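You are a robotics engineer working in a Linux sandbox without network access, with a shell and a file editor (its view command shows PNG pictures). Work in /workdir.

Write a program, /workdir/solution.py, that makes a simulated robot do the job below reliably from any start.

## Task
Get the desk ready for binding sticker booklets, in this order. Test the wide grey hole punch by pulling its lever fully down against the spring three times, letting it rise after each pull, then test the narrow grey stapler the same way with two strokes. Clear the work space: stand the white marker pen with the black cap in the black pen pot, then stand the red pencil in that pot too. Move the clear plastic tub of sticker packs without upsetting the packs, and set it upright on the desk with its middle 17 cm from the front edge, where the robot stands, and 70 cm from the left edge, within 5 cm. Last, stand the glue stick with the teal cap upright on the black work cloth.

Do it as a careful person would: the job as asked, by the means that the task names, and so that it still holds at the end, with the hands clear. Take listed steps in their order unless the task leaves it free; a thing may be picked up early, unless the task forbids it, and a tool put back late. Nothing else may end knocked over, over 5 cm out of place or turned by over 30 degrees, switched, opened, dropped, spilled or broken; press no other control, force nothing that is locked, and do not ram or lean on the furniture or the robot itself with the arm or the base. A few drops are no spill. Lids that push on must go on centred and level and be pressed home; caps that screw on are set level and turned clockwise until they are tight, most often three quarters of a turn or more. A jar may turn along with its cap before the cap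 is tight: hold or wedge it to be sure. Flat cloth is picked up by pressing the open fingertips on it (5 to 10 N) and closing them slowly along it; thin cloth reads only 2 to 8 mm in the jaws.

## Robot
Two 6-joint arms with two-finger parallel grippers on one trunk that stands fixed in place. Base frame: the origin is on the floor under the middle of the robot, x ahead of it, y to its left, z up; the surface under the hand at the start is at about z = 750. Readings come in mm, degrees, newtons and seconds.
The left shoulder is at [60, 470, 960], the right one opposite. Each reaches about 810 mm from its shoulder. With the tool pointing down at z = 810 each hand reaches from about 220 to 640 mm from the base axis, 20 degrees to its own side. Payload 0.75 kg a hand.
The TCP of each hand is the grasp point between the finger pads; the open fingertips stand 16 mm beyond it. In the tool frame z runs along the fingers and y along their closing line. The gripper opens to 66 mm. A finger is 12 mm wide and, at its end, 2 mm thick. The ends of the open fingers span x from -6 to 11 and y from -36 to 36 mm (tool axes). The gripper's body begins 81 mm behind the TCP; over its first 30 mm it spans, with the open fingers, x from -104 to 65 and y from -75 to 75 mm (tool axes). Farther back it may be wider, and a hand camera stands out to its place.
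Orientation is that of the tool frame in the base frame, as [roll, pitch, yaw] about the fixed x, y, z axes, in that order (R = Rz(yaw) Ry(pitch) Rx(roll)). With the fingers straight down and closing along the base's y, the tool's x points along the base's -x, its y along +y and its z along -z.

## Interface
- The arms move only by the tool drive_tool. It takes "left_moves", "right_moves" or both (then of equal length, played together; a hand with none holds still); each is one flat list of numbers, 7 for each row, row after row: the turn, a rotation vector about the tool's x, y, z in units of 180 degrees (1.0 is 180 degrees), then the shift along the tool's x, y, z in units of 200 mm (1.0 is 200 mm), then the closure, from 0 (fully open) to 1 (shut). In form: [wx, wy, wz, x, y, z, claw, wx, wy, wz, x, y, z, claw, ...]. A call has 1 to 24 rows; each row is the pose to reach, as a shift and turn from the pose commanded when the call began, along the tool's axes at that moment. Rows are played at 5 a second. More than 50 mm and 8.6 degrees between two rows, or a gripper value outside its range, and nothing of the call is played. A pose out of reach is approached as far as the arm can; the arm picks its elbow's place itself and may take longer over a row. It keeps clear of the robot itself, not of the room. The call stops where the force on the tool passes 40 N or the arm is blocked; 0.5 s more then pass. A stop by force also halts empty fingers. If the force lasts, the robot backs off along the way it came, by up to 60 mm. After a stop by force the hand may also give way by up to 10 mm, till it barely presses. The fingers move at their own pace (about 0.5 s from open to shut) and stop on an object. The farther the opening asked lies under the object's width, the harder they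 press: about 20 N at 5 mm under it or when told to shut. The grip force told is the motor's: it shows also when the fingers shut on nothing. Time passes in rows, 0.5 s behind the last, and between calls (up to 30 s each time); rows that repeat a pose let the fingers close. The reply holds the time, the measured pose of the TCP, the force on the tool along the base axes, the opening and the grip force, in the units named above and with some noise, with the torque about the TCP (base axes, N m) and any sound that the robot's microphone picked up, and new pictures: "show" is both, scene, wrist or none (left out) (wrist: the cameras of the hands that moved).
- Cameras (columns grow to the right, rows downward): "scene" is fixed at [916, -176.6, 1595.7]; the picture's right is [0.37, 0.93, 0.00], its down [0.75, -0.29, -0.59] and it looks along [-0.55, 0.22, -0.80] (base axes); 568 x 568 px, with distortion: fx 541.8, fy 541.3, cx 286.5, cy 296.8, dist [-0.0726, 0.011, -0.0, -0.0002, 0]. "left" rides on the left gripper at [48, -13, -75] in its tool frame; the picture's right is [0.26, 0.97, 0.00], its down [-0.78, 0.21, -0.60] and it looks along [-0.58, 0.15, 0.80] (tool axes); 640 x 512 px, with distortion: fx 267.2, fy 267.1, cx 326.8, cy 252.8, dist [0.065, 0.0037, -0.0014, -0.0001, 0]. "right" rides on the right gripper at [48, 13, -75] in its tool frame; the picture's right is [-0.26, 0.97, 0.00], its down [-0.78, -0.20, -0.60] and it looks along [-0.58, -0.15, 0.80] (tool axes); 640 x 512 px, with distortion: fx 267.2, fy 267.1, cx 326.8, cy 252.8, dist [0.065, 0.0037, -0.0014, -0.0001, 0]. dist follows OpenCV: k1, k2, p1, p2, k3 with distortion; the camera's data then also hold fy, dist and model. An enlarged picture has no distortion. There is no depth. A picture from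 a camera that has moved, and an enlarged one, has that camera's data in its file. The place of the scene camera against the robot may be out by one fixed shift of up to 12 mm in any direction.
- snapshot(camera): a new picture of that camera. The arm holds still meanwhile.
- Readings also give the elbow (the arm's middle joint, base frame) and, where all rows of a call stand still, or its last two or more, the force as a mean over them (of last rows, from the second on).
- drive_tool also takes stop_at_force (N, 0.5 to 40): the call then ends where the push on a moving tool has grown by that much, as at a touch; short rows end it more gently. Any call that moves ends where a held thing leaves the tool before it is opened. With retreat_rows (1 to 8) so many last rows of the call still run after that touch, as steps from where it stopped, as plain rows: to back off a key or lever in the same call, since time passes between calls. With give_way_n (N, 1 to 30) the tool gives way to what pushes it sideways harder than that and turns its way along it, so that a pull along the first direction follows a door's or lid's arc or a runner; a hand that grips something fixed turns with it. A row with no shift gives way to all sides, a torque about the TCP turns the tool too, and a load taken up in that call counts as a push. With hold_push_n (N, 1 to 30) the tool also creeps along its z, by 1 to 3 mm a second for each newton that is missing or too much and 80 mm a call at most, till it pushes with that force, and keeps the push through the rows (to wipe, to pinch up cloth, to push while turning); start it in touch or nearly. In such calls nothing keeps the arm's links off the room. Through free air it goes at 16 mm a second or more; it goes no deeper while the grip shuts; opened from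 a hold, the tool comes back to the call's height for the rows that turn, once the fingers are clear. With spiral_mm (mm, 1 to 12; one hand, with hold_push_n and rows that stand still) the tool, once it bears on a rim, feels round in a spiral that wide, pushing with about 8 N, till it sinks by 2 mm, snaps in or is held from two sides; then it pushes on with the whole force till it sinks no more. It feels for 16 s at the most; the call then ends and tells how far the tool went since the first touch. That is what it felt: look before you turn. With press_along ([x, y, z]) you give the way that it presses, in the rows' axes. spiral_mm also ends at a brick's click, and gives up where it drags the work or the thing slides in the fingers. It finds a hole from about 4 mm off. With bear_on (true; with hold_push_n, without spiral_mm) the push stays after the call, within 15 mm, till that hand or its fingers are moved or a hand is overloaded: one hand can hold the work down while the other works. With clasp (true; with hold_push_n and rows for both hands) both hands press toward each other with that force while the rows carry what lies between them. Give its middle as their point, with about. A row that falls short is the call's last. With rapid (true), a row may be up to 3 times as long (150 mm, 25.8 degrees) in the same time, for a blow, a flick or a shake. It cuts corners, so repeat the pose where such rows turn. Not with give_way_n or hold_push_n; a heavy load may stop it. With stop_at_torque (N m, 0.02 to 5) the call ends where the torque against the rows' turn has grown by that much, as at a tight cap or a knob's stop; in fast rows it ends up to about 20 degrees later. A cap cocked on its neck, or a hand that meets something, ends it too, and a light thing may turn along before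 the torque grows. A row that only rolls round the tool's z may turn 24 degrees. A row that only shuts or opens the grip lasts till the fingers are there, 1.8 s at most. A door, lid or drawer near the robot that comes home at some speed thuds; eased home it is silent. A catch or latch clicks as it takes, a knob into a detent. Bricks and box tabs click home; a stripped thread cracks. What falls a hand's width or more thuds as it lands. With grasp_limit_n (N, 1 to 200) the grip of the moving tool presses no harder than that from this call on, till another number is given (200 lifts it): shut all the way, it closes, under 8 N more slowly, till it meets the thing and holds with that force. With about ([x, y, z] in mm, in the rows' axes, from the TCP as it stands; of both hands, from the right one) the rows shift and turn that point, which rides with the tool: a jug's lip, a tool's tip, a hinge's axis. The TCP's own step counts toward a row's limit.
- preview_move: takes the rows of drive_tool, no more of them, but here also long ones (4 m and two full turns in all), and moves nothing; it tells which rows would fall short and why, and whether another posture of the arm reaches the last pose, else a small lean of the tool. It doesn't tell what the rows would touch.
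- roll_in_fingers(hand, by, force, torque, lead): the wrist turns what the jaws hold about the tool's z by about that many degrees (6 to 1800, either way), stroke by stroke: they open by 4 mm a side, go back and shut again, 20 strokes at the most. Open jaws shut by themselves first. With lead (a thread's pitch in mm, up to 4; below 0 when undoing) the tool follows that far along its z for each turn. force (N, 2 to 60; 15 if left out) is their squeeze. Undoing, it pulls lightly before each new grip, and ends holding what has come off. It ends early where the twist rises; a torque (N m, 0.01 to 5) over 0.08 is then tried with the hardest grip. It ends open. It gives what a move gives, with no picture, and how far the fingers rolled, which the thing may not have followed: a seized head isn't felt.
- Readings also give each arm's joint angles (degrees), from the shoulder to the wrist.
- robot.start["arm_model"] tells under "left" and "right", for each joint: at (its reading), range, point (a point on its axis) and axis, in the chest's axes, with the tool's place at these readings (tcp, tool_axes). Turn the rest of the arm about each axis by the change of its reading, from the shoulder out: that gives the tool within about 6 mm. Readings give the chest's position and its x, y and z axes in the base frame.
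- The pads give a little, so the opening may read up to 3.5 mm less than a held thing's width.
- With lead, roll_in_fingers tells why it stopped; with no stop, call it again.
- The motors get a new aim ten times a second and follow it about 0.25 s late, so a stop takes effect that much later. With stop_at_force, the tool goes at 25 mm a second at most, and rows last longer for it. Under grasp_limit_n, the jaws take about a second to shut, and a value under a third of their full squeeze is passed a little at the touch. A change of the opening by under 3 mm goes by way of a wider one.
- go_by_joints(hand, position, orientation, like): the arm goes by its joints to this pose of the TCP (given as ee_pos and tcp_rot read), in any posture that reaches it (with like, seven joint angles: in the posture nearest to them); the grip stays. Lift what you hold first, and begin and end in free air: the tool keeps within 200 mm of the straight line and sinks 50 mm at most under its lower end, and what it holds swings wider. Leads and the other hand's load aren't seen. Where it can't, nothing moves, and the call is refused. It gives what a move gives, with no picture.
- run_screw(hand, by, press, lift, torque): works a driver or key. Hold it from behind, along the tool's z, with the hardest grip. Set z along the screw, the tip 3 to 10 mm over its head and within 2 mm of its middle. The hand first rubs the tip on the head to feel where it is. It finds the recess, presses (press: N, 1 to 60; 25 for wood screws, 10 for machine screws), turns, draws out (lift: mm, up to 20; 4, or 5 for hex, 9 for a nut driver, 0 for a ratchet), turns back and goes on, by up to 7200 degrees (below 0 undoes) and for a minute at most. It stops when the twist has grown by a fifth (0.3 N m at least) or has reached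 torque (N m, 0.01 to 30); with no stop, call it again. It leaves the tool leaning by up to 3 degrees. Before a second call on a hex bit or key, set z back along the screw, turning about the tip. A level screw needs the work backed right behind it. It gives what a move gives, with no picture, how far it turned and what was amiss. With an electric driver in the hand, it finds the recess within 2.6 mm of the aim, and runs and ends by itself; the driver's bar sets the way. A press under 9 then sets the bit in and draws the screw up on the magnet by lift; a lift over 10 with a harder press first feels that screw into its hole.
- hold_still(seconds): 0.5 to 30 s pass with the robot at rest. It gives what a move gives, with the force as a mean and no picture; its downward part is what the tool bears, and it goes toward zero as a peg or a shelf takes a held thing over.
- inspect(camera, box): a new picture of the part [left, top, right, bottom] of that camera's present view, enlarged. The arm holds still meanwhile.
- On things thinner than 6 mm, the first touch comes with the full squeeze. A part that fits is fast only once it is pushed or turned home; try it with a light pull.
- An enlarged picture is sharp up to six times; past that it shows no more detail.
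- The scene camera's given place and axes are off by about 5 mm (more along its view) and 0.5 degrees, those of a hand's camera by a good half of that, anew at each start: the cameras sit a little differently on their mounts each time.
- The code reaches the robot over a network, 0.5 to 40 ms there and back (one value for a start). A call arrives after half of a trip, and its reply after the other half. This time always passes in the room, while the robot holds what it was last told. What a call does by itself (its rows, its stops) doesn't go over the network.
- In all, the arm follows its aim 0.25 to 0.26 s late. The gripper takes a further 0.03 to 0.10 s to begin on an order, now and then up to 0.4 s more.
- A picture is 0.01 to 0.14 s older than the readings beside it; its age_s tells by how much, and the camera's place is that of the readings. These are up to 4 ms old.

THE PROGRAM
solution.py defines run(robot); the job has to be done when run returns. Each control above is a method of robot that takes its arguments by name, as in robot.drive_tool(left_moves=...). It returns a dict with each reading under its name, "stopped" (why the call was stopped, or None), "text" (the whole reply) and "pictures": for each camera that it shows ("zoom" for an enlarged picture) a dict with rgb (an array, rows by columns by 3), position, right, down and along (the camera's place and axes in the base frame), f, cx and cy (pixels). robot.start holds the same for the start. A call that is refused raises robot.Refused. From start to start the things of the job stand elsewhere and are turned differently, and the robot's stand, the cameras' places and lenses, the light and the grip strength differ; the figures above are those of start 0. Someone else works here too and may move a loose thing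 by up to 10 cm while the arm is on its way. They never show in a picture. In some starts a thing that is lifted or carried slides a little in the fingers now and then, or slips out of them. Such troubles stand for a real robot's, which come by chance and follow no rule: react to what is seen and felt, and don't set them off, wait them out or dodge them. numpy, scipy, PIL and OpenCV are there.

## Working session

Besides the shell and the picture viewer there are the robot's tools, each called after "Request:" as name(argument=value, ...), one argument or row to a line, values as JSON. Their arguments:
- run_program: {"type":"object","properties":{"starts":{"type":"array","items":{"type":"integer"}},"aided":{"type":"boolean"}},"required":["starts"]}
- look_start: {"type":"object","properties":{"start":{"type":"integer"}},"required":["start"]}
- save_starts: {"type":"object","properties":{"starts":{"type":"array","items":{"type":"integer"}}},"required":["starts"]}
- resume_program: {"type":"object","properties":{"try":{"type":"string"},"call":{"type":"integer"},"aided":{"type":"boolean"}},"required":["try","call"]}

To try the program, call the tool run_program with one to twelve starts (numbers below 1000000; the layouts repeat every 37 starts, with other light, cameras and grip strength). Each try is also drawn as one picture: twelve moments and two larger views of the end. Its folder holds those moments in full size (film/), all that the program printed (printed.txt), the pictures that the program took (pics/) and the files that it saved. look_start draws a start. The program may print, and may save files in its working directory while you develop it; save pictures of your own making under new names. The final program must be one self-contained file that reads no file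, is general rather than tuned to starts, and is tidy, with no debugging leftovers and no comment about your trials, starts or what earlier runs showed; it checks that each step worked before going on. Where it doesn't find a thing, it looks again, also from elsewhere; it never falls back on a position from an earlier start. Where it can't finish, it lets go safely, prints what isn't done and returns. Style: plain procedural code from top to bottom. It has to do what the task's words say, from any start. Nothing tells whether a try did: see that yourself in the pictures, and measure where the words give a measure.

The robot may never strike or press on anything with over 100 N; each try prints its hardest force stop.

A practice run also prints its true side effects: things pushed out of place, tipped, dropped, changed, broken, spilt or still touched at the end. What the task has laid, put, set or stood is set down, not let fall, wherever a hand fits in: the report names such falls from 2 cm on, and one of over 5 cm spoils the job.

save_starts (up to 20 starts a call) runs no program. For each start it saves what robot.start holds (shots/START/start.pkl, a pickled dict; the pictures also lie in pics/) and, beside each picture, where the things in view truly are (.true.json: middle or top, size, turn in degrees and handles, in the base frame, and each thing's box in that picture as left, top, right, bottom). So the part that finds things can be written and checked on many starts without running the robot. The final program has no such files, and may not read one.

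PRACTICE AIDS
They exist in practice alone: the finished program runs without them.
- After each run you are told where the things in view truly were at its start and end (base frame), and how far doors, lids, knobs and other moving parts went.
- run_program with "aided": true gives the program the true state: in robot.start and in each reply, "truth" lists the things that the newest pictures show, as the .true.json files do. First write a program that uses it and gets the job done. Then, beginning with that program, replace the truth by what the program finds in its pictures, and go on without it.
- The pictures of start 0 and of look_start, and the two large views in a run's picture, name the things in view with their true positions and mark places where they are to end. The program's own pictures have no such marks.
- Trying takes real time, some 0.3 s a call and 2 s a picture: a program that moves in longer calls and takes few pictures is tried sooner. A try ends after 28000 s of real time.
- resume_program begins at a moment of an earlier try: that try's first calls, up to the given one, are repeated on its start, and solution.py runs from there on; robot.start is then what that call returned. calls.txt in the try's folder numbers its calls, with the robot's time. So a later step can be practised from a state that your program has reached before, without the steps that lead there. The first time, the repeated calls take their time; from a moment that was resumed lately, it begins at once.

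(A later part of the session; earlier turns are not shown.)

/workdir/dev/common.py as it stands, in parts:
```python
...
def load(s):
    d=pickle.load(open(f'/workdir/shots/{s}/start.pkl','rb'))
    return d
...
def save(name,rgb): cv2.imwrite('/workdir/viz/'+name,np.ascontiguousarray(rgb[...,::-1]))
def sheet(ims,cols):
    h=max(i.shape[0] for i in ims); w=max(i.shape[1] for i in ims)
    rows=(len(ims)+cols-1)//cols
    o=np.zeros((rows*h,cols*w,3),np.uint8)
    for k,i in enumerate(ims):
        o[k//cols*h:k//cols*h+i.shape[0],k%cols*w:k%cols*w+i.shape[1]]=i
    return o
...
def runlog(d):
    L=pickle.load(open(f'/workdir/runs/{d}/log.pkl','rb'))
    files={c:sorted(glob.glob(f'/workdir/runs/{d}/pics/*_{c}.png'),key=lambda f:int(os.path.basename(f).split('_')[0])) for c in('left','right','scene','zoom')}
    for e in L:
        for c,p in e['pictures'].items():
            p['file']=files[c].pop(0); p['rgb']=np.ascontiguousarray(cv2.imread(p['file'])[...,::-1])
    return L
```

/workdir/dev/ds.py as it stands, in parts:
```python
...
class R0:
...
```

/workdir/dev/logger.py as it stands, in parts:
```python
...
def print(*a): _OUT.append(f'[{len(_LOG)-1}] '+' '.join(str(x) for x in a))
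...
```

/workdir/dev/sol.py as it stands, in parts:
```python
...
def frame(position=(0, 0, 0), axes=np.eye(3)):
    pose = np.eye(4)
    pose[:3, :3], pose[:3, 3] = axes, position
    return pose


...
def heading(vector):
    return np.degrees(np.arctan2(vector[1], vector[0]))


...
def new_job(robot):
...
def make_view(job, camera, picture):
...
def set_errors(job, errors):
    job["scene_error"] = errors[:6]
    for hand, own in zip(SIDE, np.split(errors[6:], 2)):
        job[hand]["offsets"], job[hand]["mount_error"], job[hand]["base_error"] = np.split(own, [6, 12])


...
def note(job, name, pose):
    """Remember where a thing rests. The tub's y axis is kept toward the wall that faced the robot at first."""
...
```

Request:
run_program(
  starts=[25,26,3,7,8,10,12,13],
  aided=true,
)

```text
start 25: the program ran to its end; ended at 589 s after 303 calls; force stops 0; side effects: none; picture: runs/017_start25/film.png
truly, at the start (base frame, mm): hole punch lever middle [330.0, -110.0, 808.0], turned to -0.0 degrees (shut 0.0, open 16.0); stapler arm middle [360.0, 69.0, 791.0], turned to -0.0 degrees (shut 0.0, open 9.0); marker pen middle [421.0, 106.0, 759.0], turned 84.0 degrees; pen pot top [543.0, 359.0, 754.0], turned -161.0 degrees; pencil middle [309.0, 231.0, 754.0], turned -50.0 degrees; sticker tub middle [639.0, 77.0, 783.0], turned -135.0 degrees; desk front strip top [275.0, 50.0, 750.0], turned -90.0 degrees; glue stick middle [379.0, -241.0, 798.0], turned -37.0 degrees; work cloth middle [567.0, -239.0, 751.0]; hole punch middle [340.0, -110.0, 769.0], turned -90.0 degrees; stapler middle [360.0, 70.0, 766.0], turned -90.0 degrees; pencil middle [537.0, 327.0, 839.0], turned 80.0 degrees; pen middle [516.0, 350.0, 825.0], turned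 21.0 degrees; pen middle [521.0, 377.0, 825.0], turned -41.0 degrees; pen middle [564.0, 340.0, 825.0], turned 135.0 degrees; pencil middle [549.0, 390.0, 839.0], turned -99.0 degrees
truly, at the end (base frame, mm): hole punch lever middle [333.0, -110.0, 808.0], turned to -0.0 degrees (shut 0.0, open 16.0); stapler arm middle [360.0, 68.0, 791.0], turned to -0.0 degrees (shut 0.0, open 9.0); marker pen middle [538.0, 350.0, 821.0], turned -39.0 degrees; pen pot top [543.0, 359.0, 754.0], turned -161.0 degrees; pencil middle [535.0, 386.0, 840.0], turned -149.0 degrees; sticker tub middle [323.0, 258.0, 783.0], turned -144.0 degrees; desk front strip top [275.0, 50.0, 750.0], turned -90.0 degrees; glue stick middle [481.0, -366.0, 800.0], turned -40.0 degrees; work cloth middle [567.0, -239.0, 751.0]; pen middle [521.0, 377.0, 824.0], turned -41.0 degrees; pencil middle [548.0, 390.0, 839.0], turned -99.0 degrees; moon sticker pack middle [327.0, 309.0, 774.0], turned -144.0 degrees; pond sticker pack middle [301.0, 305.0, 770.0], turned -144.0 degrees; pen middle [516.0, 350.0, 825.0], turned 22.0 degrees; lilac sticker pack middle [300.0, 304.0, 769.0], turned -144.0 degrees; night sticker pack middle [301.0, 301.0, 770.0], turned -144.0 degrees
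truly, parts that move: hole punch lever turns from 0 (shut) to 16 (open) degrees: -0 at the start, -0 to 16 on the way, -0 at the end; stapler arm turns from 0 (shut) to 9 (open) degrees: -0 at the start, -0 to 9 on the way, -0 at the end; pen case lid turns from 0 (shut) to 115 (open) degrees: -0 at the start, -0 to -0 on the way, -0 at the end; resin lamp switch slides from 0 (shut) to 12 (open) mm: 0 at the start, 0 to 0 on the way, 0 at the end

start 26: the program ran to its end; ended at 712 s after 373 calls; force stops 0; side effects: none; picture: runs/017_start26/film.png
truly, at the start (base frame, mm): hole punch lever middle [330.0, -310.0, 808.0], turned to -0.0 degrees (shut 0.0, open 16.0); stapler arm middle [360.0, -131.0, 791.0], turned to -0.0 degrees (shut 0.0, open 9.0); marker pen middle [469.0, -41.0, 759.0], turned 90.0 degrees; pen pot top [552.0, 153.0, 754.0], turned 140.0 degrees; pencil middle [339.0, 5.0, 754.0], turned -14.0 degrees; sticker tub middle [639.0, -123.0, 783.0], turned -135.0 degrees; desk front strip top [275.0, -150.0, 750.0], turned -90.0 degrees; glue stick middle [383.0, -419.0, 798.0], turned -64.0 degrees; work cloth middle [567.0, -439.0, 751.0]; pencil middle [522.0, 141.0, 839.0], turned 21.0 degrees; hole punch middle [340.0, -310.0, 769.0], turned -90.0 degrees; pen middle [547.0, 125.0, 825.0], turned 76.0 degrees; pen middle [531.0, 171.0, 825.0], turned -38.0 degrees; stapler middle [360.0, -130.0, 766.0], turned -90.0 degrees; marker pen middle [563.0, 141.0, 821.0], turned -113.0 degrees; pen middle [556.0, 181.0, 825.0], turned -100.0 degrees
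truly, at the end (base frame, mm): hole punch lever middle [334.0, -310.0, 808.0], turned to -0.0 degrees (shut 0.0, open 16.0); stapler arm middle [360.0, -132.0, 791.0], turned to -0.0 degrees (shut 0.0, open 9.0); marker pen middle [548.0, 155.0, 822.0], turned -92.0 degrees; pencil middle [572.0, 155.0, 827.0], turned 145.0 degrees; sticker tub middle [335.0, 60.0, 783.0], turned -26.0 degrees; desk front strip top [275.0, -150.0, 750.0], turned -90.0 degrees; glue stick middle [481.0, -566.0, 800.0], turned -58.0 degrees; work cloth middle [567.0, -439.0, 751.0]; hole punch middle [344.0, -310.0, 769.0], turned -90.0 degrees
truly, parts that move: hole punch lever turns from 0 (shut) to 16 (open) degrees: -0 at the start, -0 to 16 on the way, -0 at the end; stapler arm turns from 0 (shut) to 9 (open) degrees: -0 at the start, -0 to 9 on the way, -0 at the end; pen case lid turns from 0 (shut) to 115 (open) degrees: -0 at the start, -0 to -0 on the way, -0 at the end; resin lamp switch slides from 0 (shut) to 12 (open) mm: 0 at the start, 0 to 0 on the way, 0 at the end

start 3: the program ran to its end; ended at 558 s after 282 calls; force stops 0; side effects: none; picture: runs/017_start3/film.png
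truly, at the start (base frame, mm): hole punch lever middle [330.0, -110.0, 808.0], turned to -0.0 degrees (shut 0.0, open 16.0); stapler arm middle [360.0, 69.0, 791.0], turned to -0.0 degrees (shut 0.0, open 9.0); marker pen middle [418.0, 85.0, 759.0], turned -100.0 degrees; pen pot top [584.0, 277.0, 754.0], turned -154.0 degrees; pencil middle [301.0, 247.0, 754.0], turned -80.0 degrees; sticker tub middle [639.0, 77.0, 783.0], turned -135.0 degrees; desk front strip top [275.0, 50.0, 750.0], turned -90.0 degrees; glue stick middle [358.0, -255.0, 798.0], turned -15.0 degrees; work cloth middle [567.0, -239.0, 751.0]; hole punch middle [340.0, -110.0, 769.0], turned -90.0 degrees; stapler middle [360.0, 70.0, 766.0], turned -90.0 degrees; pen middle [558.0, 266.0, 825.0], turned 28.0 degrees; pencil middle [582.0, 245.0, 839.0], turned 87.0 degrees; pen middle [560.0, 292.0, 825.0], turned -34.0 degrees; pencil middle [586.0, 309.0, 839.0], turned -92.0 degrees; pen middle [607.0, 261.0, 825.0], turned 142.0 degrees
truly, at the end (base frame, mm): hole punch lever middle [333.0, -110.0, 808.0], turned to -0.0 degrees (shut 0.0, open 16.0); stapler arm middle [360.0, 68.0, 791.0], turned to -0.0 degrees (shut 0.0, open 9.0); marker pen middle [582.0, 275.0, 822.0], turned 176.0 degrees; pencil middle [569.0, 292.0, 827.0], turned -86.0 degrees; sticker tub middle [325.0, 250.0, 783.0], turned -162.0 degrees; desk front strip top [275.0, 50.0, 750.0], turned -90.0 degrees; glue stick middle [481.0, -365.0, 800.0], turned -11.0 degrees; work cloth middle [567.0, -239.0, 751.0]; pond sticker pack middle [319.0, 302.0, 771.0], turned -162.0 degrees; letter sheet middle [530.0, -815.0, 750.0]; lilac sticker pack middle [318.0, 301.0, 770.0], turned -162.0 degrees; night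 sticker pack middle [317.0, 298.0, 770.0], turned -162.0 degrees; moon sticker pack middle [345.0, 298.0, 773.0], turned -162.0 degrees; tulip sticker pack middle [316.0, 291.0, 774.0], turned -162.0 degrees; rosebud sticker pack middle [313.0, 287.0, 775.0], turned -162.0 degrees; sprig sticker pack middle [319.0, 285.0, 774.0], turned -162.0 degrees
truly, parts that move: hole punch lever turns from 0 (shut) to 16 (open) degrees: -0 at the start, -0 to 16 on the way, -0 at the end; stapler arm turns from 0 (shut) to 9 (open) degrees: -0 at the start, -0 to 9 on the way, -0 at the end; pen case lid turns from 0 (shut) to 115 (open) degrees: -0 at the start, -0 to -0 on the way, -0 at the end; resin lamp drawer slides from 0 (shut) to 105 (open) mm: 0 at the start, 0 to 0 on the way, 0 at the end; resin lamp switch slides from 0 (shut) to 12 (open) mm: 0 at the start, 0 to 0 on the way, 0 at the end

start 7: the program ran to its end; ended at 602 s after 295 calls; force stops 0; side effects: none; picture: runs/017_start7/film.png
truly, at the start (base frame, mm): hole punch lever middle [330.0, -110.0, 808.0], turned to -0.0 degrees (shut 0.0, open 16.0); stapler arm middle [360.0, 69.0, 791.0], turned to -0.0 degrees (shut 0.0, open 9.0); marker pen middle [513.0, 239.0, 759.0], turned 5.0 degrees; pen pot top [572.0, 466.0, 754.0], turned 44.0 degrees; pencil middle [335.0, 227.0, 754.0], turned -162.0 degrees; sticker tub middle [639.0, 77.0, 783.0], turned -135.0 degrees; desk front strip top [275.0, 50.0, 750.0], turned -90.0 degrees; glue stick middle [384.0, -206.0, 798.0], turned -102.0 degrees; work cloth middle [567.0, -239.0, 751.0]; hole punch middle [340.0, -110.0, 769.0], turned -90.0 degrees; pencil middle [580.0, 435.0, 839.0], turned 106.0 degrees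; pen middle [545.0, 475.0, 825.0], turned -20.0 degrees; stapler middle [360.0, 70.0, 766.0], turned -90.0 degrees; marker pen middle [559.0, 456.0, 821.0], turned 150.0 degrees; pencil middle [564.0, 497.0, 839.0], turned -75.0 degrees; pen middle [600.0, 459.0, 825.0], turned 164.0 degrees
truly, at the end (base frame, mm): hole punch lever middle [334.0, -110.0, 808.0], turned to -0.0 degrees (shut 0.0, open 16.0); stapler arm middle [360.0, 68.0, 791.0], turned to -0.0 degrees (shut 0.0, open 9.0); marker pen middle [576.0, 465.0, 822.0], turned 119.0 degrees; pen pot top [572.0, 466.0, 754.0], turned 44.0 degrees; pencil middle [549.0, 457.0, 834.0], turned 95.0 degrees; sticker tub middle [317.0, 251.0, 783.0], turned -179.0 degrees; desk front strip top [275.0, 50.0, 750.0], turned -90.0 degrees; glue stick middle [484.0, -364.0, 800.0], turned -103.0 degrees; work cloth middle [567.0, -239.0, 751.0]; pencil middle [559.0, 444.0, 829.0], turned 6.0 degrees; pen middle [566.0, 479.0, 814.0], turned -141.0 degrees; marker pen middle [560.0, 455.0, 822.0], turned -109.0 degrees; pencil middle [591.0, 479.0, 828.0], turned 163.0 degrees; pen middle [576.0, 449.0, 816.0], turned 31.0 degrees; pen middle [588.0, 456.0, 815.0], turned 72.0 degrees; index card middle [490.0, 840.0, 751.0], turned -87.0 degrees
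truly, parts that move: hole punch lever turns from 0 (shut) to 16 (open) degrees: -0 at the start, -0 to 16 on the way, -0 at the end; stapler arm turns from 0 (shut) to 9 (open) degrees: -0 at the start, -0 to 9 on the way, -0 at the end; pen case lid turns from 0 (shut) to 115 (open) degrees: -0 at the start, -0 to -0 on the way, -0 at the end

start 8: the program ran to its end; ended at 573 s after 288 calls; force stops 0; side effects: none; picture: runs/017_start8/film.png
truly, at the start (base frame, mm): hole punch lever middle [330.0, -110.0, 808.0], turned to -0.0 degrees (shut 0.0, open 16.0); stapler arm middle [360.0, 69.0, 791.0], turned to -0.0 degrees (shut 0.0, open 9.0); marker pen middle [456.0, 182.0, 759.0], turned 82.0 degrees; pen pot top [514.0, 420.0, 754.0], turned 104.0 degrees; pencil middle [293.0, 374.0, 754.0], turned -22.0 degrees; sticker tub middle [639.0, 77.0, 783.0], turned -135.0 degrees; desk front strip top [275.0, 50.0, 750.0], turned -90.0 degrees; glue stick middle [361.0, -252.0, 798.0], turned -79.0 degrees; work cloth middle [567.0, -239.0, 751.0]; hole punch middle [340.0, -110.0, 769.0], turned -90.0 degrees; stapler middle [360.0, 70.0, 766.0], turned -90.0 degrees; pencil middle [483.0, 428.0, 839.0], turned -15.0 degrees; pen middle [493.0, 401.0, 825.0], turned 40.0 degrees; marker pen middle [516.0, 403.0, 821.0], turned -149.0 degrees; pencil middle [545.0, 412.0, 839.0], turned 166.0 degrees; pen middle [508.0, 447.0, 825.0], turned -74.0 degrees
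truly, at the end (base frame, mm): hole punch lever middle [333.0, -109.0, 808.0], turned to -0.0 degrees (shut 0.0, open 16.0); stapler arm middle [360.0, 68.0, 791.0], turned to -0.0 degrees (shut 0.0, open 9.0); marker pen middle [490.0, 411.0, 821.0], turned 58.0 degrees; pen pot top [514.0, 420.0, 754.0], turned 104.0 degrees; pencil middle [498.0, 442.0, 835.0], turned 120.0 degrees; sticker tub middle [315.0, 260.0, 783.0], turned -179.0 degrees; desk front strip top [275.0, 50.0, 750.0], turned -90.0 degrees; glue stick middle [484.0, -363.0, 800.0], turned -74.0 degrees; work cloth middle [567.0, -239.0, 751.0]; pencil middle [483.0, 429.0, 839.0], turned -15.0 degrees; pen middle [508.0, 447.0, 825.0], turned -73.0 degrees; pen middle [534.0, 441.0, 824.0], turned -136.0 degrees; pencil middle [545.0, 415.0, 839.0], turned -178.0 degrees; pen middle [517.0, 397.0, 821.0], turned 144.0 degrees; marker pen middle [532.0, 404.0, 821.0], turned -177.0 degrees; pen pot middle [514.0, 420.0, 799.0], turned 104.0 degrees
truly, parts that move: hole punch lever turns from 0 (shut) to 16 (open) degrees: -0 at the start, -0 to 16 on the way, -0 at the end; stapler arm turns from 0 (shut) to 9 (open) degrees: -0 at the start, -0 to 9 on the way, -0 at the end; pen case lid turns from 0 (shut) to 115 (open) degrees: -0 at the start, -0 to -0 on the way, -0 at the end

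start 10: the program ran to its end; ended at 563 s after 280 calls; force stops 0; side effects: none; picture: runs/017_start10/film.png
truly, at the start (base frame, mm): hole punch lever middle [330.0, -110.0, 808.0], turned to -0.0 degrees (shut 0.0, open 16.0); stapler arm middle [360.0, 69.0, 791.0], turned to -0.0 degrees (shut 0.0, open 9.0); marker pen middle [462.0, 132.0, 759.0], turned -96.0 degrees; pen pot top [618.0, 312.0, 754.0], turned -169.0 degrees; pencil middle [273.0, 246.0, 754.0], turned -178.0 degrees; sticker tub middle [639.0, 77.0, 783.0], turned -135.0 degrees; desk front strip top [275.0, 50.0, 750.0], turned -90.0 degrees; glue stick middle [352.0, -221.0, 798.0], turned 172.0 degrees; work cloth middle [567.0, -239.0, 751.0]; hole punch middle [340.0, -110.0, 769.0], turned -90.0 degrees; stapler middle [360.0, 70.0, 766.0], turned -90.0 degrees; pencil middle [608.0, 282.0, 839.0], turned 72.0 degrees; pen middle [590.0, 307.0, 825.0], turned 13.0 degrees; pen middle [598.0, 333.0, 825.0], turned -49.0 degrees; pencil middle [628.0, 342.0, 839.0], turned -107.0 degrees; pen middle [636.0, 290.0, 825.0], turned 127.0 degrees
truly, at the end (base frame, mm): hole punch lever middle [334.0, -110.0, 808.0], turned to -0.0 degrees (shut 0.0, open 16.0); stapler arm middle [360.0, 68.0, 791.0], turned to -0.0 degrees (shut 0.0, open 9.0); marker pen middle [613.0, 309.0, 821.0], turned -32.0 degrees; pen pot top [618.0, 312.0, 754.0], turned -169.0 degrees; pencil middle [639.0, 323.0, 828.0], turned 158.0 degrees; sticker tub middle [319.0, 250.0, 783.0], turned -173.0 degrees; desk front strip top [275.0, 50.0, 750.0], turned -90.0 degrees; glue stick middle [480.0, -362.0, 800.0], turned 175.0 degrees; work cloth middle [567.0, -239.0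, 751.0]; index card middle [490.0, 840.0, 751.0], turned -87.0 degrees; pond sticker pack middle [323.0, 301.0, 770.0], turned -173.0 degrees; lilac sticker pack middle [321.0, 301.0, 769.0], turned -173.0 degrees; night sticker pack middle [321.0, 297.0, 770.0], turned -173.0 degrees; tulip sticker pack middle [318.0, 290.0, 775.0], turned -173.0 degrees; letter sheet middle [530.0, -815.0, 750.0]; rosebud sticker pack middle [315.0, 287.0, 776.0], turned -173.0 degrees
truly, parts that move: hole punch lever turns from 0 (shut) to 16 (open) degrees: -0 at the start, -0 to 16 on the way, -0 at the end; stapler arm turns from 0 (shut) to 9 (open) degrees: -0 at the start, -0 to 9 on the way, -0 at the end; pen case lid turns from 0 (shut) to 115 (open) degrees: -0 at the start, -0 to -0 on the way, -0 at the end; resin lamp switch slides from 0 (shut) to 12 (open) mm: 0 at the start, 0 to 0 on the way, 0 at the end

start 12: the program ran to its end; ended at 517 s after 255 calls; force stops 0; side effects: none; picture: runs/017_start12/film.png
truly, at the start (base frame, mm): hole punch lever middle [280.0, -110.0, 808.0], turned to -0.0 degrees (shut 0.0, open 16.0); stapler arm middle [310.0, 69.0, 791.0], turned to -0.0 degrees (shut 0.0, open 9.0); marker pen middle [380.0, 217.0, 759.0], turned 101.0 degrees; pen pot top [556.0, 351.0, 754.0], turned -154.0 degrees; pencil middle [247.0, 360.0, 754.0], turned -66.0 degrees; sticker tub middle [589.0, 77.0, 783.0], turned -135.0 degrees; desk front strip top [225.0, 50.0, 750.0], turned -90.0 degrees; glue stick middle [318.0, -259.0, 798.0], turned -168.0 degrees; work cloth middle [517.0, -239.0, 751.0]; pencil middle [554.0, 319.0, 839.0], turned 87.0 degrees; pen middle [530.0, 340.0, 825.0], turned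 28.0 degrees; pen middle [532.0, 366.0, 825.0], turned -34.0 degrees; pencil middle [558.0, 383.0, 839.0], turned -92.0 degrees; pen middle [579.0, 334.0, 825.0], turned 142.0 degrees; hole punch middle [290.0, -110.0, 769.0], turned -90.0 degrees; marker pen middle [572.0, 356.0, 821.0], turned -48.0 degrees
truly, at the end (base frame, mm): hole punch lever middle [282.0, -110.0, 808.0], turned to -0.0 degrees (shut 0.0, open 16.0); stapler arm middle [310.0, 68.0, 791.0], turned to -0.0 degrees (shut 0.0, open 9.0); marker pen middle [550.0, 352.0, 821.0], turned 20.0 degrees; pen pot top [556.0, 351.0, 754.0], turned -154.0 degrees; pencil middle [574.0, 367.0, 829.0], turned -7.0 degrees; sticker tub middle [301.0, 254.0, 783.0], turned -178.0 degrees; desk front strip top [225.0, 50.0, 750.0], turned -90.0 degrees; glue stick middle [432.0, -362.0, 800.0], turned -169.0 degrees; work cloth middle [517.0, -239.0, 751.0]; letter sheet middle [480.0, -815.0, 750.0]; index card middle [440.0, 840.0, 751.0], turned -87.0 degrees; pond sticker pack middle [309.0, 305.0, 771.0], turned -178.0 degrees; lilac sticker pack middle [307.0, 304.0, 770.0], turned -178.0 degrees; pen middle [532.0, 366.0, 824.0], turned -34.0 degrees; pencil middle [558.0, 383.0, 839.0], turned -93.0 degrees; night sticker pack middle [306.0, 302.0, 770.0], turned -178.0 degrees
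truly, parts that move: hole punch lever turns from 0 (shut) to 16 (open) degrees: -0 at the start, -0 to 16 on the way, -0 at the end; stapler arm turns from 0 (shut) to 9 (open) degrees: -0 at the start, -0 to 9 on the way, -0 at the end; pen case lid turns from 0 (shut) to 115 (open) degrees: -0 at the start, -0 to -0 on the way, -0 at the end; resin lamp switch slides from 0 (shut) to 12 (open) mm: 0 at the start, 0 to 0 on the way, 0 at the end

start 13: the program ran to its end; ended at 538 s after 269 calls; force stops 0; side effects: none; picture: runs/017_start13/film.png
truly, at the start (base frame, mm): hole punch lever middle [280.0, -160.0, 808.0], turned to -0.0 degrees (shut 0.0, open 16.0); stapler arm middle [310.0, 19.0, 791.0], turned to -0.0 degrees (shut 0.0, open 9.0); marker pen middle [401.0, 17.0, 759.0], turned -109.0 degrees; pen pot top [585.0, 281.0, 754.0], turned -26.0 degrees; pencil middle [336.0, 313.0, 754.0], turned -103.0 degrees; sticker tub middle [589.0, 27.0, 783.0], turned -135.0 degrees; desk front strip top [225.0, 0.0, 750.0], turned -90.0 degrees; glue stick middle [281.0, -307.0, 798.0], turned 5.0 degrees; work cloth middle [517.0, -289.0, 751.0]; pencil middle [559.0, 263.0, 839.0], turned 36.0 degrees; hole punch middle [290.0, -160.0, 769.0], turned -90.0 degrees; pen middle [588.0, 252.0, 825.0], turned 94.0 degrees; stapler middle [310.0, 20.0, 766.0], turned -90.0 degrees; marker pen middle [571.0, 290.0, 821.0], turned 80.0 degrees; pen middle [584.0, 309.0, 825.0], turned -90.0 degrees; pen middle [610.0, 268.0, 825.0], turned 156.0 degrees
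truly, at the end (base frame, mm): hole punch lever middle [285.0, -159.0, 808.0], turned to -0.0 degrees (shut 0.0, open 16.0); stapler arm middle [310.0, 18.0, 791.0], turned to -0.0 degrees (shut 0.0, open 9.0); marker pen middle [595.0, 304.0, 821.0], turned -1.0 degrees; pen pot top [585.0, 281.0, 754.0], turned -26.0 degrees; pencil middle [597.0, 270.0, 825.0], turned 124.0 degrees; sticker tub middle [301.0, 200.0, 783.0], turned -179.0 degrees; desk front strip top [225.0, 0.0, 750.0], turned -90.0 degrees; glue stick middle [432.0, -416.0, 800.0], turned 8.0 degrees; work cloth middle [517.0, -289.0, 751.0]; letter sheet middle [480.0, -865.0, 750.0]
truly, parts that move: hole punch lever turns from 0 (shut) to 16 (open) degrees: -0 at the start, -0 to 16 on the way, -0 at the end; stapler arm turns from 0 (shut) to 9 (open) degrees: -0 at the start, -0 to 9 on the way, -0 at the end; pen case lid turns from 0 (shut) to 115 (open) degrees: -0 at the start, -0 to -0 on the way, -0 at the end; resin lamp switch slides from 0 (shut) to 12 (open) mm: 0 at the start, 0 to 0 on the way, 0 at the end
```

```bash
cd /workdir/dev; cat > t23.py <<'E'
import pickle,sys,glob,numpy as np,re
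for d in sorted(sum([glob.glob('/workdir/runs/'+a) for a in sys.argv[1:]],[])):
    L=pickle.load(open(d+'/log.pkl','rb')); out=open(d+'/out.txt').read().split('\n')
    n=[int(l[1:].split(']')[0]) for l in out if 'pencil top' in l]
    if not n: continue
    T={}
    for e in L[:n[-1]+1]:
        if e.get('truth') and any(t['name']=='pen pot' for t in e['truth']): T=e['truth']
    pot=[t for t in T if t['name']=='pen pot'][0]; c=np.array(pot.get('top',pot.get('centre')))[:2]
    print(d[14:],' | '.join('%s %s t%d'%(t['name'][:6],(np.array(t['centre'][:2])-c).astype(int),abs(90-t['tilt'])) for t in T if t['name'] in('pencil','pen','marker pen') and t['centre'][2]>790))
    for l in out:
        if 'entry' in l or 'Trouble' in l: print('     ',re.sub(r'np.float64|array|  +','',re.sub(r'(\.\d)\d+',r'\1',l)))
E
python3 t23.py '017_*' '014_*'; grep -h "\] pot " ../runs/017_*/out.txt | awk '{print $3}' | tr -d '[]' | sort -n | tr '\n' ' '
```

```text
014_start0 marker [-8 -3] t0 | pencil [-5 18] t8 | pencil [-11  30] t7
      [113] Trouble: the marker is not in the fingers.
      [154] entry ((16.9), ([-4.5, -1.5,0. ]), 19.0, 42, (2.5), (2.6)) 1080
      [203] entry ((28.0), ([-27. ,-7.5,0. ]), 8.0, -48, (4.7), (8.7)) 1080
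      [208] entry ((25.0), ([-19.5,19.5,0. ]), 19.0, 42, (4.2), (7.0)) 1152
      [212] entry ((28.0), ([-27. ,-7.5,0. ]), 8.0, -54, (4.7), (7.6)) 1080
      [216] entry ((28.0), ([-27. ,-7.5,0. ]), 8.0, 30, (4.7), (12.5)) 936
      [220] entry ((28.0), ([-27. ,-7.5,0. ]), 8.0, -54, (4.7), (7.1)) 1080
      [224] Trouble: the rod could not be lined up over the pen pot.
      [253] entry ((28.0), ([-27. ,-7.5,0. ]), 8.0, -48, (4.7), (8.5)) 1080
      [258] entry ((21.9), ([ -4.5, -27. ,0. ]), 19.0, 0, (4.6), (3.7)) 1296
      [261] entry ((28.0), ([-27. ,-7.5,0. ]), 8.0, -48, (4.7), (7.4)) 1080
      [264] entry ((18.9), ([ -4.5, -27. ,0. ]), 13.0, 0, (4.6), (2.0)) 1512
      [267] entry ((27.9), ([-27. ,-7.5,0. ]), 8.0, -48, (4.7), (6.9)) 1116
      [270] Trouble: the rod could not be lined up over the pen pot.
      [302] entry ((28.0), ([-27. ,-7.5,0. ]), 8.0, -48, (4.7), (9.4)) 1080
      [307] entry ((24.4), ([-27. ,-7.5,0. ]), 19.0, 18, (4.7), (6.1)) 1152
      [311] entry ((28.0), ([-27. ,-7.5,0. ]), 8.0, -54, (4.7), (7.5)) 1080
      [315] entry ((28.0), ([-27. ,-7.5,0. ]), 8.0, -48, (4.7), (10.8)) 1080
      [318] entry ((27.8), ([-19.5,19.5,0. ]), 8.0, 42, (4.2), (7.3)) 1116
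014_start26 marker [-5  2] t0 | pencil [ 16 -23] t27 | pencil [-30 -12] t6
      [127] entry ((13.7), ([-1.5,4.5,0. ]), 19.0, -48, (1.9), (3.4)) 684
      [166] Trouble: the hand was stopped over the pencil.
      [206] entry ((27.9), ([25.5,3. ,0. ]), 8.0, -60, (7.3), (12.0)) 720
      [284] Trouble: no hand gets at the tub.
      [289] Trouble: no hand gets at the tub.
      [292] Trouble: no hand gets at the tub.
      [295] Trouble: no hand gets at the tub.
      [298] Trouble: no hand gets at the tub.
      [301] Trouble: no hand gets at the tub.
014_start32 marker [-9 12] t5 | pencil [ 13 -22] t26 | pen [-25  11] t1 | marker [-20  -6] t5 | pencil [-12 -14] t22 | pencil [19 19] t28 | pen [ -3 -21] t13 | pen [  9 -10] t33
      [120] entry ((25.3), ([-4.5, 22.5,0. ]), 19.0, -78, (4.8), (8.0)) 1296
      [124] entry ((27.1), ([-3., 24.,0.]), 8.0, 30, (3.8), (7.3)) 1728
      [128] entry ((25.9), ([-3., 24.,0.]), 13.0, 30, (3.8), (7.9)) 1404
      [198] entry (30.1, ([19.5, -9. ,0. ]), 8.0, -42, (11.0), (7.6)) 1152
014_start34 marker [-5  0] t0 | pencil [ 1 21] t8
      [114] entry ((16.7), ([-3. , -4.5,0. ]), 19.0, 12, (1.8), (4.1)) 936
      [157] entry ((27.9), ([-12.,24.,0.]), 8.0, 18, (5.2), (6.6)) 900
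014_start4 marker [  6 -21] t1 | pencil [-6 -9] t29
      [118] entry ((13.9), ([ 12. , -25.5,0. ]), 19.0, 24, (-0.2), (6.5)) 1008
      [180] entry (30.1, ([-6., 12.,0.]), 8.0, -60, (19.5), (36.9)) 972
017_start10 marker [-5 -3] t0 | pencil [21 11] t26
      [119] entry ((14.0), ([-4.5, -7.5,0. ]), 19.0, -30, (1.7), (5.4)) 648
      [166] entry ((26.3), ([-7.5, 27. ,0. ]), 8.0, 6, (4.9), (7.5)) 720
017_start12 marker [-6  1] t0 | pencil [18 16] t19
      [115] entry ((13.8), ([-6.,0.,0.]), 19.0, 18, (1.3), (2.6)) 1008
      [157] entry ((26.9), ([-10.5,25.5,0. ]), 13.0, 12, (5.1), (7.1)) 1008
017_start13 marker [10 23] t0 | pencil [ 12 -11] t33
      [116] entry ((17.2), ([ 7.5, 24. ,0. ]), 19.0, 0, (2.8), (4.5)) 756
      [163] entry ((28.3), ([0., 0., 0.]), 8.0, -36, (9.7), (12.9)) 720
017_start25 marker [-5 -9] t0 | pencil [-8 30] t0
      [118] entry ((15.5), ([-3. , -7.5,0. ]), 19.0, -42, (2.0), (2.6)) 1116
      [196] entry ((26.8), ([-7.5, 27. ,0. ]), 13.0, 12, (4.9), (7.5)) 1044
017_start26 marker [-4  2] t0 | pencil [20  2] t26 | pencil [-30 -12] t6
      [144] Trouble: the marker is not in the fingers.
      [168] entry ((10.4), ([-1.5,6. ,0. ]), 19.0, -48, (1.4), (3.5)) 648
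      [218] Trouble: the fingers did not get round the pencil.
      [264] entry ((26.4), ([-10.5,27. ,0. ]), 8.0, -6, (4.0), (9.2)) 720
017_start3 marker [-2 -2] t0 | pencil [-15  15] t23
      [126] entry ((14.3), ([-4.5, -3. ,0. ]), 19.0, 12, (0.8), (4.3)) 864
      [169] entry ((27.9), ([-15. , -22.5,0. ]), 8.0, -60, (4.5), (8.3)) 864
017_start7 marker [ 4 -1] t2 | pencil [-23  -9] t17
      [114] entry ((15.2), ([1.5, 7.5, 0. ]), 19.0, 30, (1.0), (4.5)) 1008
      [155] Trouble: the pencil has been moved.
      [168] Trouble: the pencil has been moved.
      [187] entry ((28.4), ([-27. ,4.5,0. ]), 8.0, -42, (5.6), (12.9)) 936
017_start8 marker [-24  -9] t0 | pencil [-16  22] t7 | pencil [-31   9] t6 | pen [-6 27] t7
      [137] entry ((21.0), ([-21. , -10.5,0. ]), 19.0, 60, (3.6), (4.1)) 1224
      [180] entry ((29.1), ([-3.,3.,0.]), 8.0, 66, (6.9), (6.9)) 1116
7. 7.4 7.4 7.6 7.6 7.7 8.1 8.2 8.2 8.2 8.3 8.3 8.3 8.3 8.4 8.4 8.4 8.4 8.5 8.5 8.5 8.5 8.5 8.5 8.5 8.5 8.6 8.6 8.6 8.6 8.6 8.6 8.6 8.8 8.8 8.8 8.9 8.9 8.9 8.9 8.9 9. 9. 9. 9. 9. 9.1 9.1 
```

```bash
cd /workdir/dev; sed 's/array(//g; s/np.float64//g; s/\])/]/g; s/  */ /g; s/\(\.[0-9][0-9]\)[0-9]*/\1/g' ../runs/017_start7/out.txt | awk '{n=substr($1,2)+0; if(n>=96&&n<=215) print}' | cut -c1-150 | grep -v "TRUE pencil \[335"
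```

```text
[97] fit ['pen pot'] [573.6 467.6 750. ] 0 [0.86, 0.47, 0.27, 0.86]
[97] pen yellow 102 0.69
[97] pen green 285 0.53
[97] pen blue 42 0.61
[97] pen red 342 0.36
[97] pen dark 132 0.35
[97] top red [-12.3 -9.3 140.2] [ -0.2 -0.7 -57.3] 1.08
[104] fit ['marker'] [511.6 240.5 759. ] -175 [0.6, 0.49, 0.52, 0.61]
[108] fit ['marker'] [511.9 240.2 759. ] -175 [0.51, 0.54, 0.42, 0.54]
[108] last look marker ([ 0. , 0. , -0.2], [-0.3, 0.3, 0. ])
[110] take marker ([-0.4, 0. , 0.2], [-0.9, -0.5, 0.3]) 15.7 [-7.0, 7.7, 5.6]
[111] TRUE marker pen [513.0, 241.0, 795.0] yaw 4.0 tilt 3 [784.0, 805.0]
[114] entry ((15.20), [1.5, 7.5, 0. ], 19.0, 30, (1.08), (4.57)) 1008
[119] fit ['pen pot'] [573. 468. 750.] 0 [0.86, 0.31, 0.48, 0.86]
[119] held True [4.5] [7.9] ([ 0. , -0.9, 1.5], [-1.2, -1.3, -0.3]) tip [569.4 472.8 939.8] axis [ 2.2 -0.3]
[124] held True [4.2] [7.8] ([-0. , 0.1, -0.7], [-2.1, -0.1, -0.1]) tip [574.3 473.9 899.8] axis [-0.3 0.7]
[124] at [-0.2 -1.6 -3.2] [2.3, 0.1, -6.4]
[124] TRUE marker pen [570.0, 476.0, 966.0] yaw -12.0 tilt 91 [898.0, 1033.0]
[124] TRUE pencil [564.0, 497.0, 839.0] yaw -75.0 tilt 96 [753.0, 925.0]
[124] TRUE pencil [580.0, 435.0, 839.0] yaw 106.0 tilt 83 [753.0, 925.0]
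[124] TRUE marker pen [559.0, 456.0, 821.0] yaw 150.0 tilt 90 [754.0, 889.0]
[124] pot [8.4] [ 1.3 -1. 0. ]
[127] held True [4.2] [7.6] ([-0. , 0.4, 0.1], [-2.8, 0.4, 0.3]) tip [574.9 475.2 874.4] axis [-0.3 0. ]
[127] at [ 0.3 -0.3 -1.6] [1.5, 0.2, 5.3]
[127] TRUE marker pen [571.0, 477.0, 943.0] yaw 13.0 tilt 91 [875.0, 1011.0]
[127] TRUE pencil [564.0, 497.0, 839.0] yaw -75.0 tilt 96 [753.0, 925.0]
[127] TRUE pencil [580.0, 435.0, 839.0] yaw 106.0 tilt 83 [753.0, 925.0]
[127] TRUE marker pen [559.0, 456.0, 821.0] yaw 150.0 tilt 90 [754.0, 889.0]
[127] pot [8.6] [ 0.2 -0.3 0. ]
[130] held True [3.5] [7.] ([ 0. , -0.2, -0.3], [-0.5, -0.3, -0.1]) tip [575.2 474.7 847.4] axis [-0.2 0.2]
[130] at [ 0.7 -0.8 -0.6] [3.0, -1.6, 7.1]
[130] TRUE marker pen [571.0, 476.0, 916.0] yaw 28.0 tilt 91 [849.0, 984.0]
[130] TRUE pencil [564.0, 497.0, 839.0] yaw -75.0 tilt 96 [753.0, 925.0]
[130] TRUE pencil [580.0, 435.0, 839.0] yaw 106.0 tilt 83 [753.0, 925.0]
[130] TRUE marker pen [559.0, 456.0, 821.0] yaw 150.0 tilt 90 [754.0, 889.0]
[130] pot [8.2] [ 1.3 -0.9 0. ]
[131] stage [-0.9 -0.3 69.3] [3.4, -1.3, 6.4]
[132] stage [ 0.5 1.2 45.6] [3.7, -1.1, 6.0]
[133] bottom [ 0.4 1.7 18.9] [3.4, -0.9, 5.7]
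[133] TRUE marker pen [571.0, 478.0, 838.0] yaw 63.0 tilt 91 [770.0, 906.0]
[133] TRUE pencil [564.0, 497.0, 840.0] yaw -69.0 tilt 96 [754.0, 926.0]
[133] TRUE pencil [580.0, 435.0, 839.0] yaw 106.0 tilt 83 [753.0, 925.0]
[133] TRUE marker pen [559.0, 456.0, 821.0] yaw 150.0 tilt 90 [754.0, 889.0]
[141] fit ['pen pot'] [573.6 467.5 750. ] 0 [0.86, 0.3, 0.48, 0.86]
[141] pen yellow 102 0.67
[141] pen green 285 0.49
[141] pen blue 39 0.5
[141] pen red 342 0.33
[141] pen dark 132 0.44
[141] top red [-11.5 -9.7 140.6] [ -0.2 -1.1 -57.3] 1.08
[141] top 1.0 [ -0.8 7.9 140.8] [ -0.2 -0.3 -57.3] 0.67
[141] TRUE marker pen [569.0, 475.0, 821.0] yaw 39.0 tilt 90 [754.0, 889.0]
[149] fit ['pencil'] [329. 223.7 754. ] 18 [0.86, 0.68, 0.7, 0.86]
[155] fit ['pencil'] [320.1 221.3 754. ] 17 [0.78, 0.75, 0.65, 0.77]
[155] last look pencil ([ 0. , 0. , -0.6], [-9.2, 0.5, 0. ])
[155] Trouble: the pencil has been moved.
[159] fit ['pencil'] [333. 224.1 754. ] 19 [0.9, 0.67, 0.7, 0.87]
[164] fit ['pencil'] [329.8 225. 754. ] 17 [0.87, 0.69, 0.7, 0.87]
[168] fit ['pencil'] [319.5 221.2 754. ] 18 [0.79, 0.75, 0.63, 0.79]
[168] last look pencil ([0. , 0. , 0.6], [-11. , -0.6, 0. ])
[168] Trouble: the pencil has been moved.
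[172] fit ['pencil'] [331. 224.2 754. ] 18 [0.9, 0.68, 0.7, 0.86]
[177] fit ['pencil'] [329.3 223.5 754. ] 18 [0.87, 0.69, 0.7, 0.86]
[181] fit ['pencil'] [325.3 223. 754. ] 18 [0.77, 0.76, 0.66, 0.78]
[181] last look pencil ([ 0. , 0. , -0.3], [-4. , 0.7, 0. ])
[183] take pencil ([-0.6, 0.5, 0.7], [ 0. , 2.4, -3.2]) 6.7 [7.6, -1.8, 6.2]
[184] TRUE marker pen [569.0, 475.0, 821.0] yaw 39.0 tilt 90 [754.0, 889.0]
[187] entry ((28.48), [-27. , 4.5, 0. ], 8.0, -42, (5.62), (12.93)) 936
[192] fit ['pen pot'] [572.9 467.9 750. ] 0 [0.84, 0.47, 0.25, 0.84]
[192] held True [8.9] [9.] ([-0. , 0.4, 0.5], [ 3.1, -3.2, -2.4]) tip [547.7 476.1 948.8] axis [-1.1 0.2]
[196] held True [8.7] [8.9] ([-0. , 0.5, -0.3], [ 0.4, 0. , -0. ]) tip [545. 471.3 902.4] axis [-0. 0.4]
[196] at [-1. -1. -0.6] [-2.2, -1.1, 2.5]
[196] TRUE marker pen [569.0, 475.0, 821.0] yaw 39.0 tilt 90 [754.0, 889.0]
[196] TRUE pencil [543.0, 472.0, 991.0] yaw 147.0 tilt 90 [905.0, 1077.0]
[196] TRUE pencil [564.0, 497.0, 840.0] yaw -69.0 tilt 96 [754.0, 926.0]
[196] TRUE pencil [580.0, 435.0, 839.0] yaw 106.0 tilt 83 [753.0, 925.0]
[196] TRUE marker pen [559.0, 456.0, 821.0] yaw 151.0 tilt 90 [754.0, 889.0]
[196] pot [8.4] [0.3 0. 0. ]
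[204] held True [7.9] [9.1] ([ 0. , -0.4, 0. ], [ 1.2, 0.2, -0.3]) tip [545.9 472.7 876.5] axis [ 0.3 -0.2]
[204] at [-0.1 0.4 0.5] [-2.2, -0.4, 3.0]
[204] TRUE marker pen [569.0, 475.0, 821.0] yaw 39.0 tilt 90 [754.0, 889.0]
[204] TRUE pencil [544.0, 472.0, 964.0] yaw 135.0 tilt 89 [878.0, 1050.0]
[204] TRUE pencil [564.0, 497.0, 840.0] yaw -69.0 tilt 96 [754.0, 926.0]
[204] TRUE pencil [580.0, 435.0, 839.0] yaw 106.0 tilt 83 [753.0, 925.0]
[204] TRUE marker pen [559.0, 456.0, 821.0] yaw 151.0 tilt 90 [754.0, 889.0]
[204] pot [8.3] [ 0.7 -0.4 0. ]
[208] held True [8.2] [8.8] ([ 0. , 0.2, -0.3], [ 0.7, 0.2, -0. ]) tip [545.5 471.8 848.4] axis [-0.1 0.4]
[208] at [-0.5 -0.5 0.4] [0.4, -0.4, 5.2]
[208] TRUE marker pen [569.0, 475.0, 822.0] yaw 63.0 tilt 90 [754.0, 889.0]
[208] TRUE pencil [543.0, 472.0, 935.0] yaw 104.0 tilt 90 [849.0, 1021.0]
[208] TRUE pencil [574.0, 497.0, 839.0] yaw -123.0 tilt 90 [754.0, 925.0]
[208] TRUE pencil [580.0, 435.0, 839.0] yaw 106.0 tilt 83 [753.0, 925.0]
[208] TRUE marker pen [559.0, 456.0, 821.0] yaw 151.0 tilt 90 [754.0, 889.0]
[208] pot [8.4] [ 0.6 -0.4 0. ]
[209] stage [-0.4 -1.3 70.8] [3.1, 2.0, 6.8]
[210] stage [-0.9 -1.5 42.5] [4.2, 1.1, 7.2]
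[211] bottom [1.6 0.2 8.5] [4.5, 1.1, 6.8]
[211] TRUE marker pen [576.0, 465.0, 822.0] yaw 119.0 tilt 92 [753.0, 891.0]
[211] TRUE pencil [545.0, 471.0, 845.0] yaw 92.0 tilt 89 [759.0, 931.0]
[211] TRUE pencil [559.0, 444.0, 829.0] yaw 5.0 tilt 84 [753.0, 906.0]
[211] TRUE marker pen [560.0, 455.0, 822.0] yaw -91.0 tilt 90 [754.0, 889.0]
[211] TRUE pencil [591.0, 479.0, 828.0] yaw 164.0 tilt 58 [753.0, 903.0]
```

```bash
cd /workdir/dev; cat > t24.py <<'E'
from ds import *
import pickle,re
def potviews(d,which=0):
    L=runlog(d); job=new_job(R0(L[0])); set_errors(job,L[0]['errors'])
    out=open(f'/workdir/runs/{d}/out.txt').read().split('\n'); ns=[int(l[1:].split(']')[0]) for l in out if 'pen yellow' in l]
    if len(ns)<=which: return None
    n=ns[which]; views=[]; T=None
    for e in L[:n+1]:
        if 'left_ee_pos' in e: job['reading']=e
        if e.get('truth') and any(t['name']=='pen pot' for t in e['truth']): T=e['truth']
        if e['call']=='snapshot' and e['n']>n-30:
            c=e['kw']['camera']; make_view(job,c,e['pictures'][c])
        if e['call']=='inspect' and e['n']>=n-1: views.append(make_view(job,e['kw']['camera'],e['pictures']['zoom']))
    l=[l for l in out if l.startswith('[%d] fit'%n)][0]; p=np.array(l.split('[')[3].split(']')[0].split(),float); note(job,'pen pot',frame(p))
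    TT=[]
    for e in L[:ns[0]+1]:
        for t in e.get('truth',[]):
            if t['name'] in('pen','pencil','marker pen') and t['centre'][2]>800 and not any(np.allclose(t['centre'],u['centre'],atol=3) for u in TT): TT.append(t)
    pot=[t for t in T if t['name']=='pen pot'][0]; c=np.array(pot.get('top',pot.get('centre')))[:2]
    return job,views,sorted((round(heading(np.array(t['centre'][:2])-c))%360,t['name'][:6]) for t in TT)
DIRS=sorted(os.path.basename(d) for d in glob.glob('/workdir/runs/01[0147]_*') if os.path.exists(d+'/out.txt'))
if __name__=='__main__':
    ims=[]
    for d in ('017_start7','017_start25','017_start3'):
        job,views,T=potviews(d); print(d,T)
        ims+=[cv2.resize(v['rgb'][:,v['rgb'].shape[1]//5:-v['rgb'].shape[1]//5],(340,568)) for v in views]
    save('a.png',sheet(ims,6))
E
python3 t24.py
```

```text
017_start7 [(42, 'pen'), (104, 'pencil'), (162, 'pen'), (218, 'marker'), (284, 'pencil'), (346, 'pen')]
017_start25 [(11, 'marker'), (79, 'pencil'), (141, 'pen'), (198, 'pen'), (259, 'pencil'), (318, 'pen')]
017_start3 [(17, 'marker'), (86, 'pencil'), (148, 'pen'), (203, 'pen'), (266, 'pencil'), (325, 'pen')]
```

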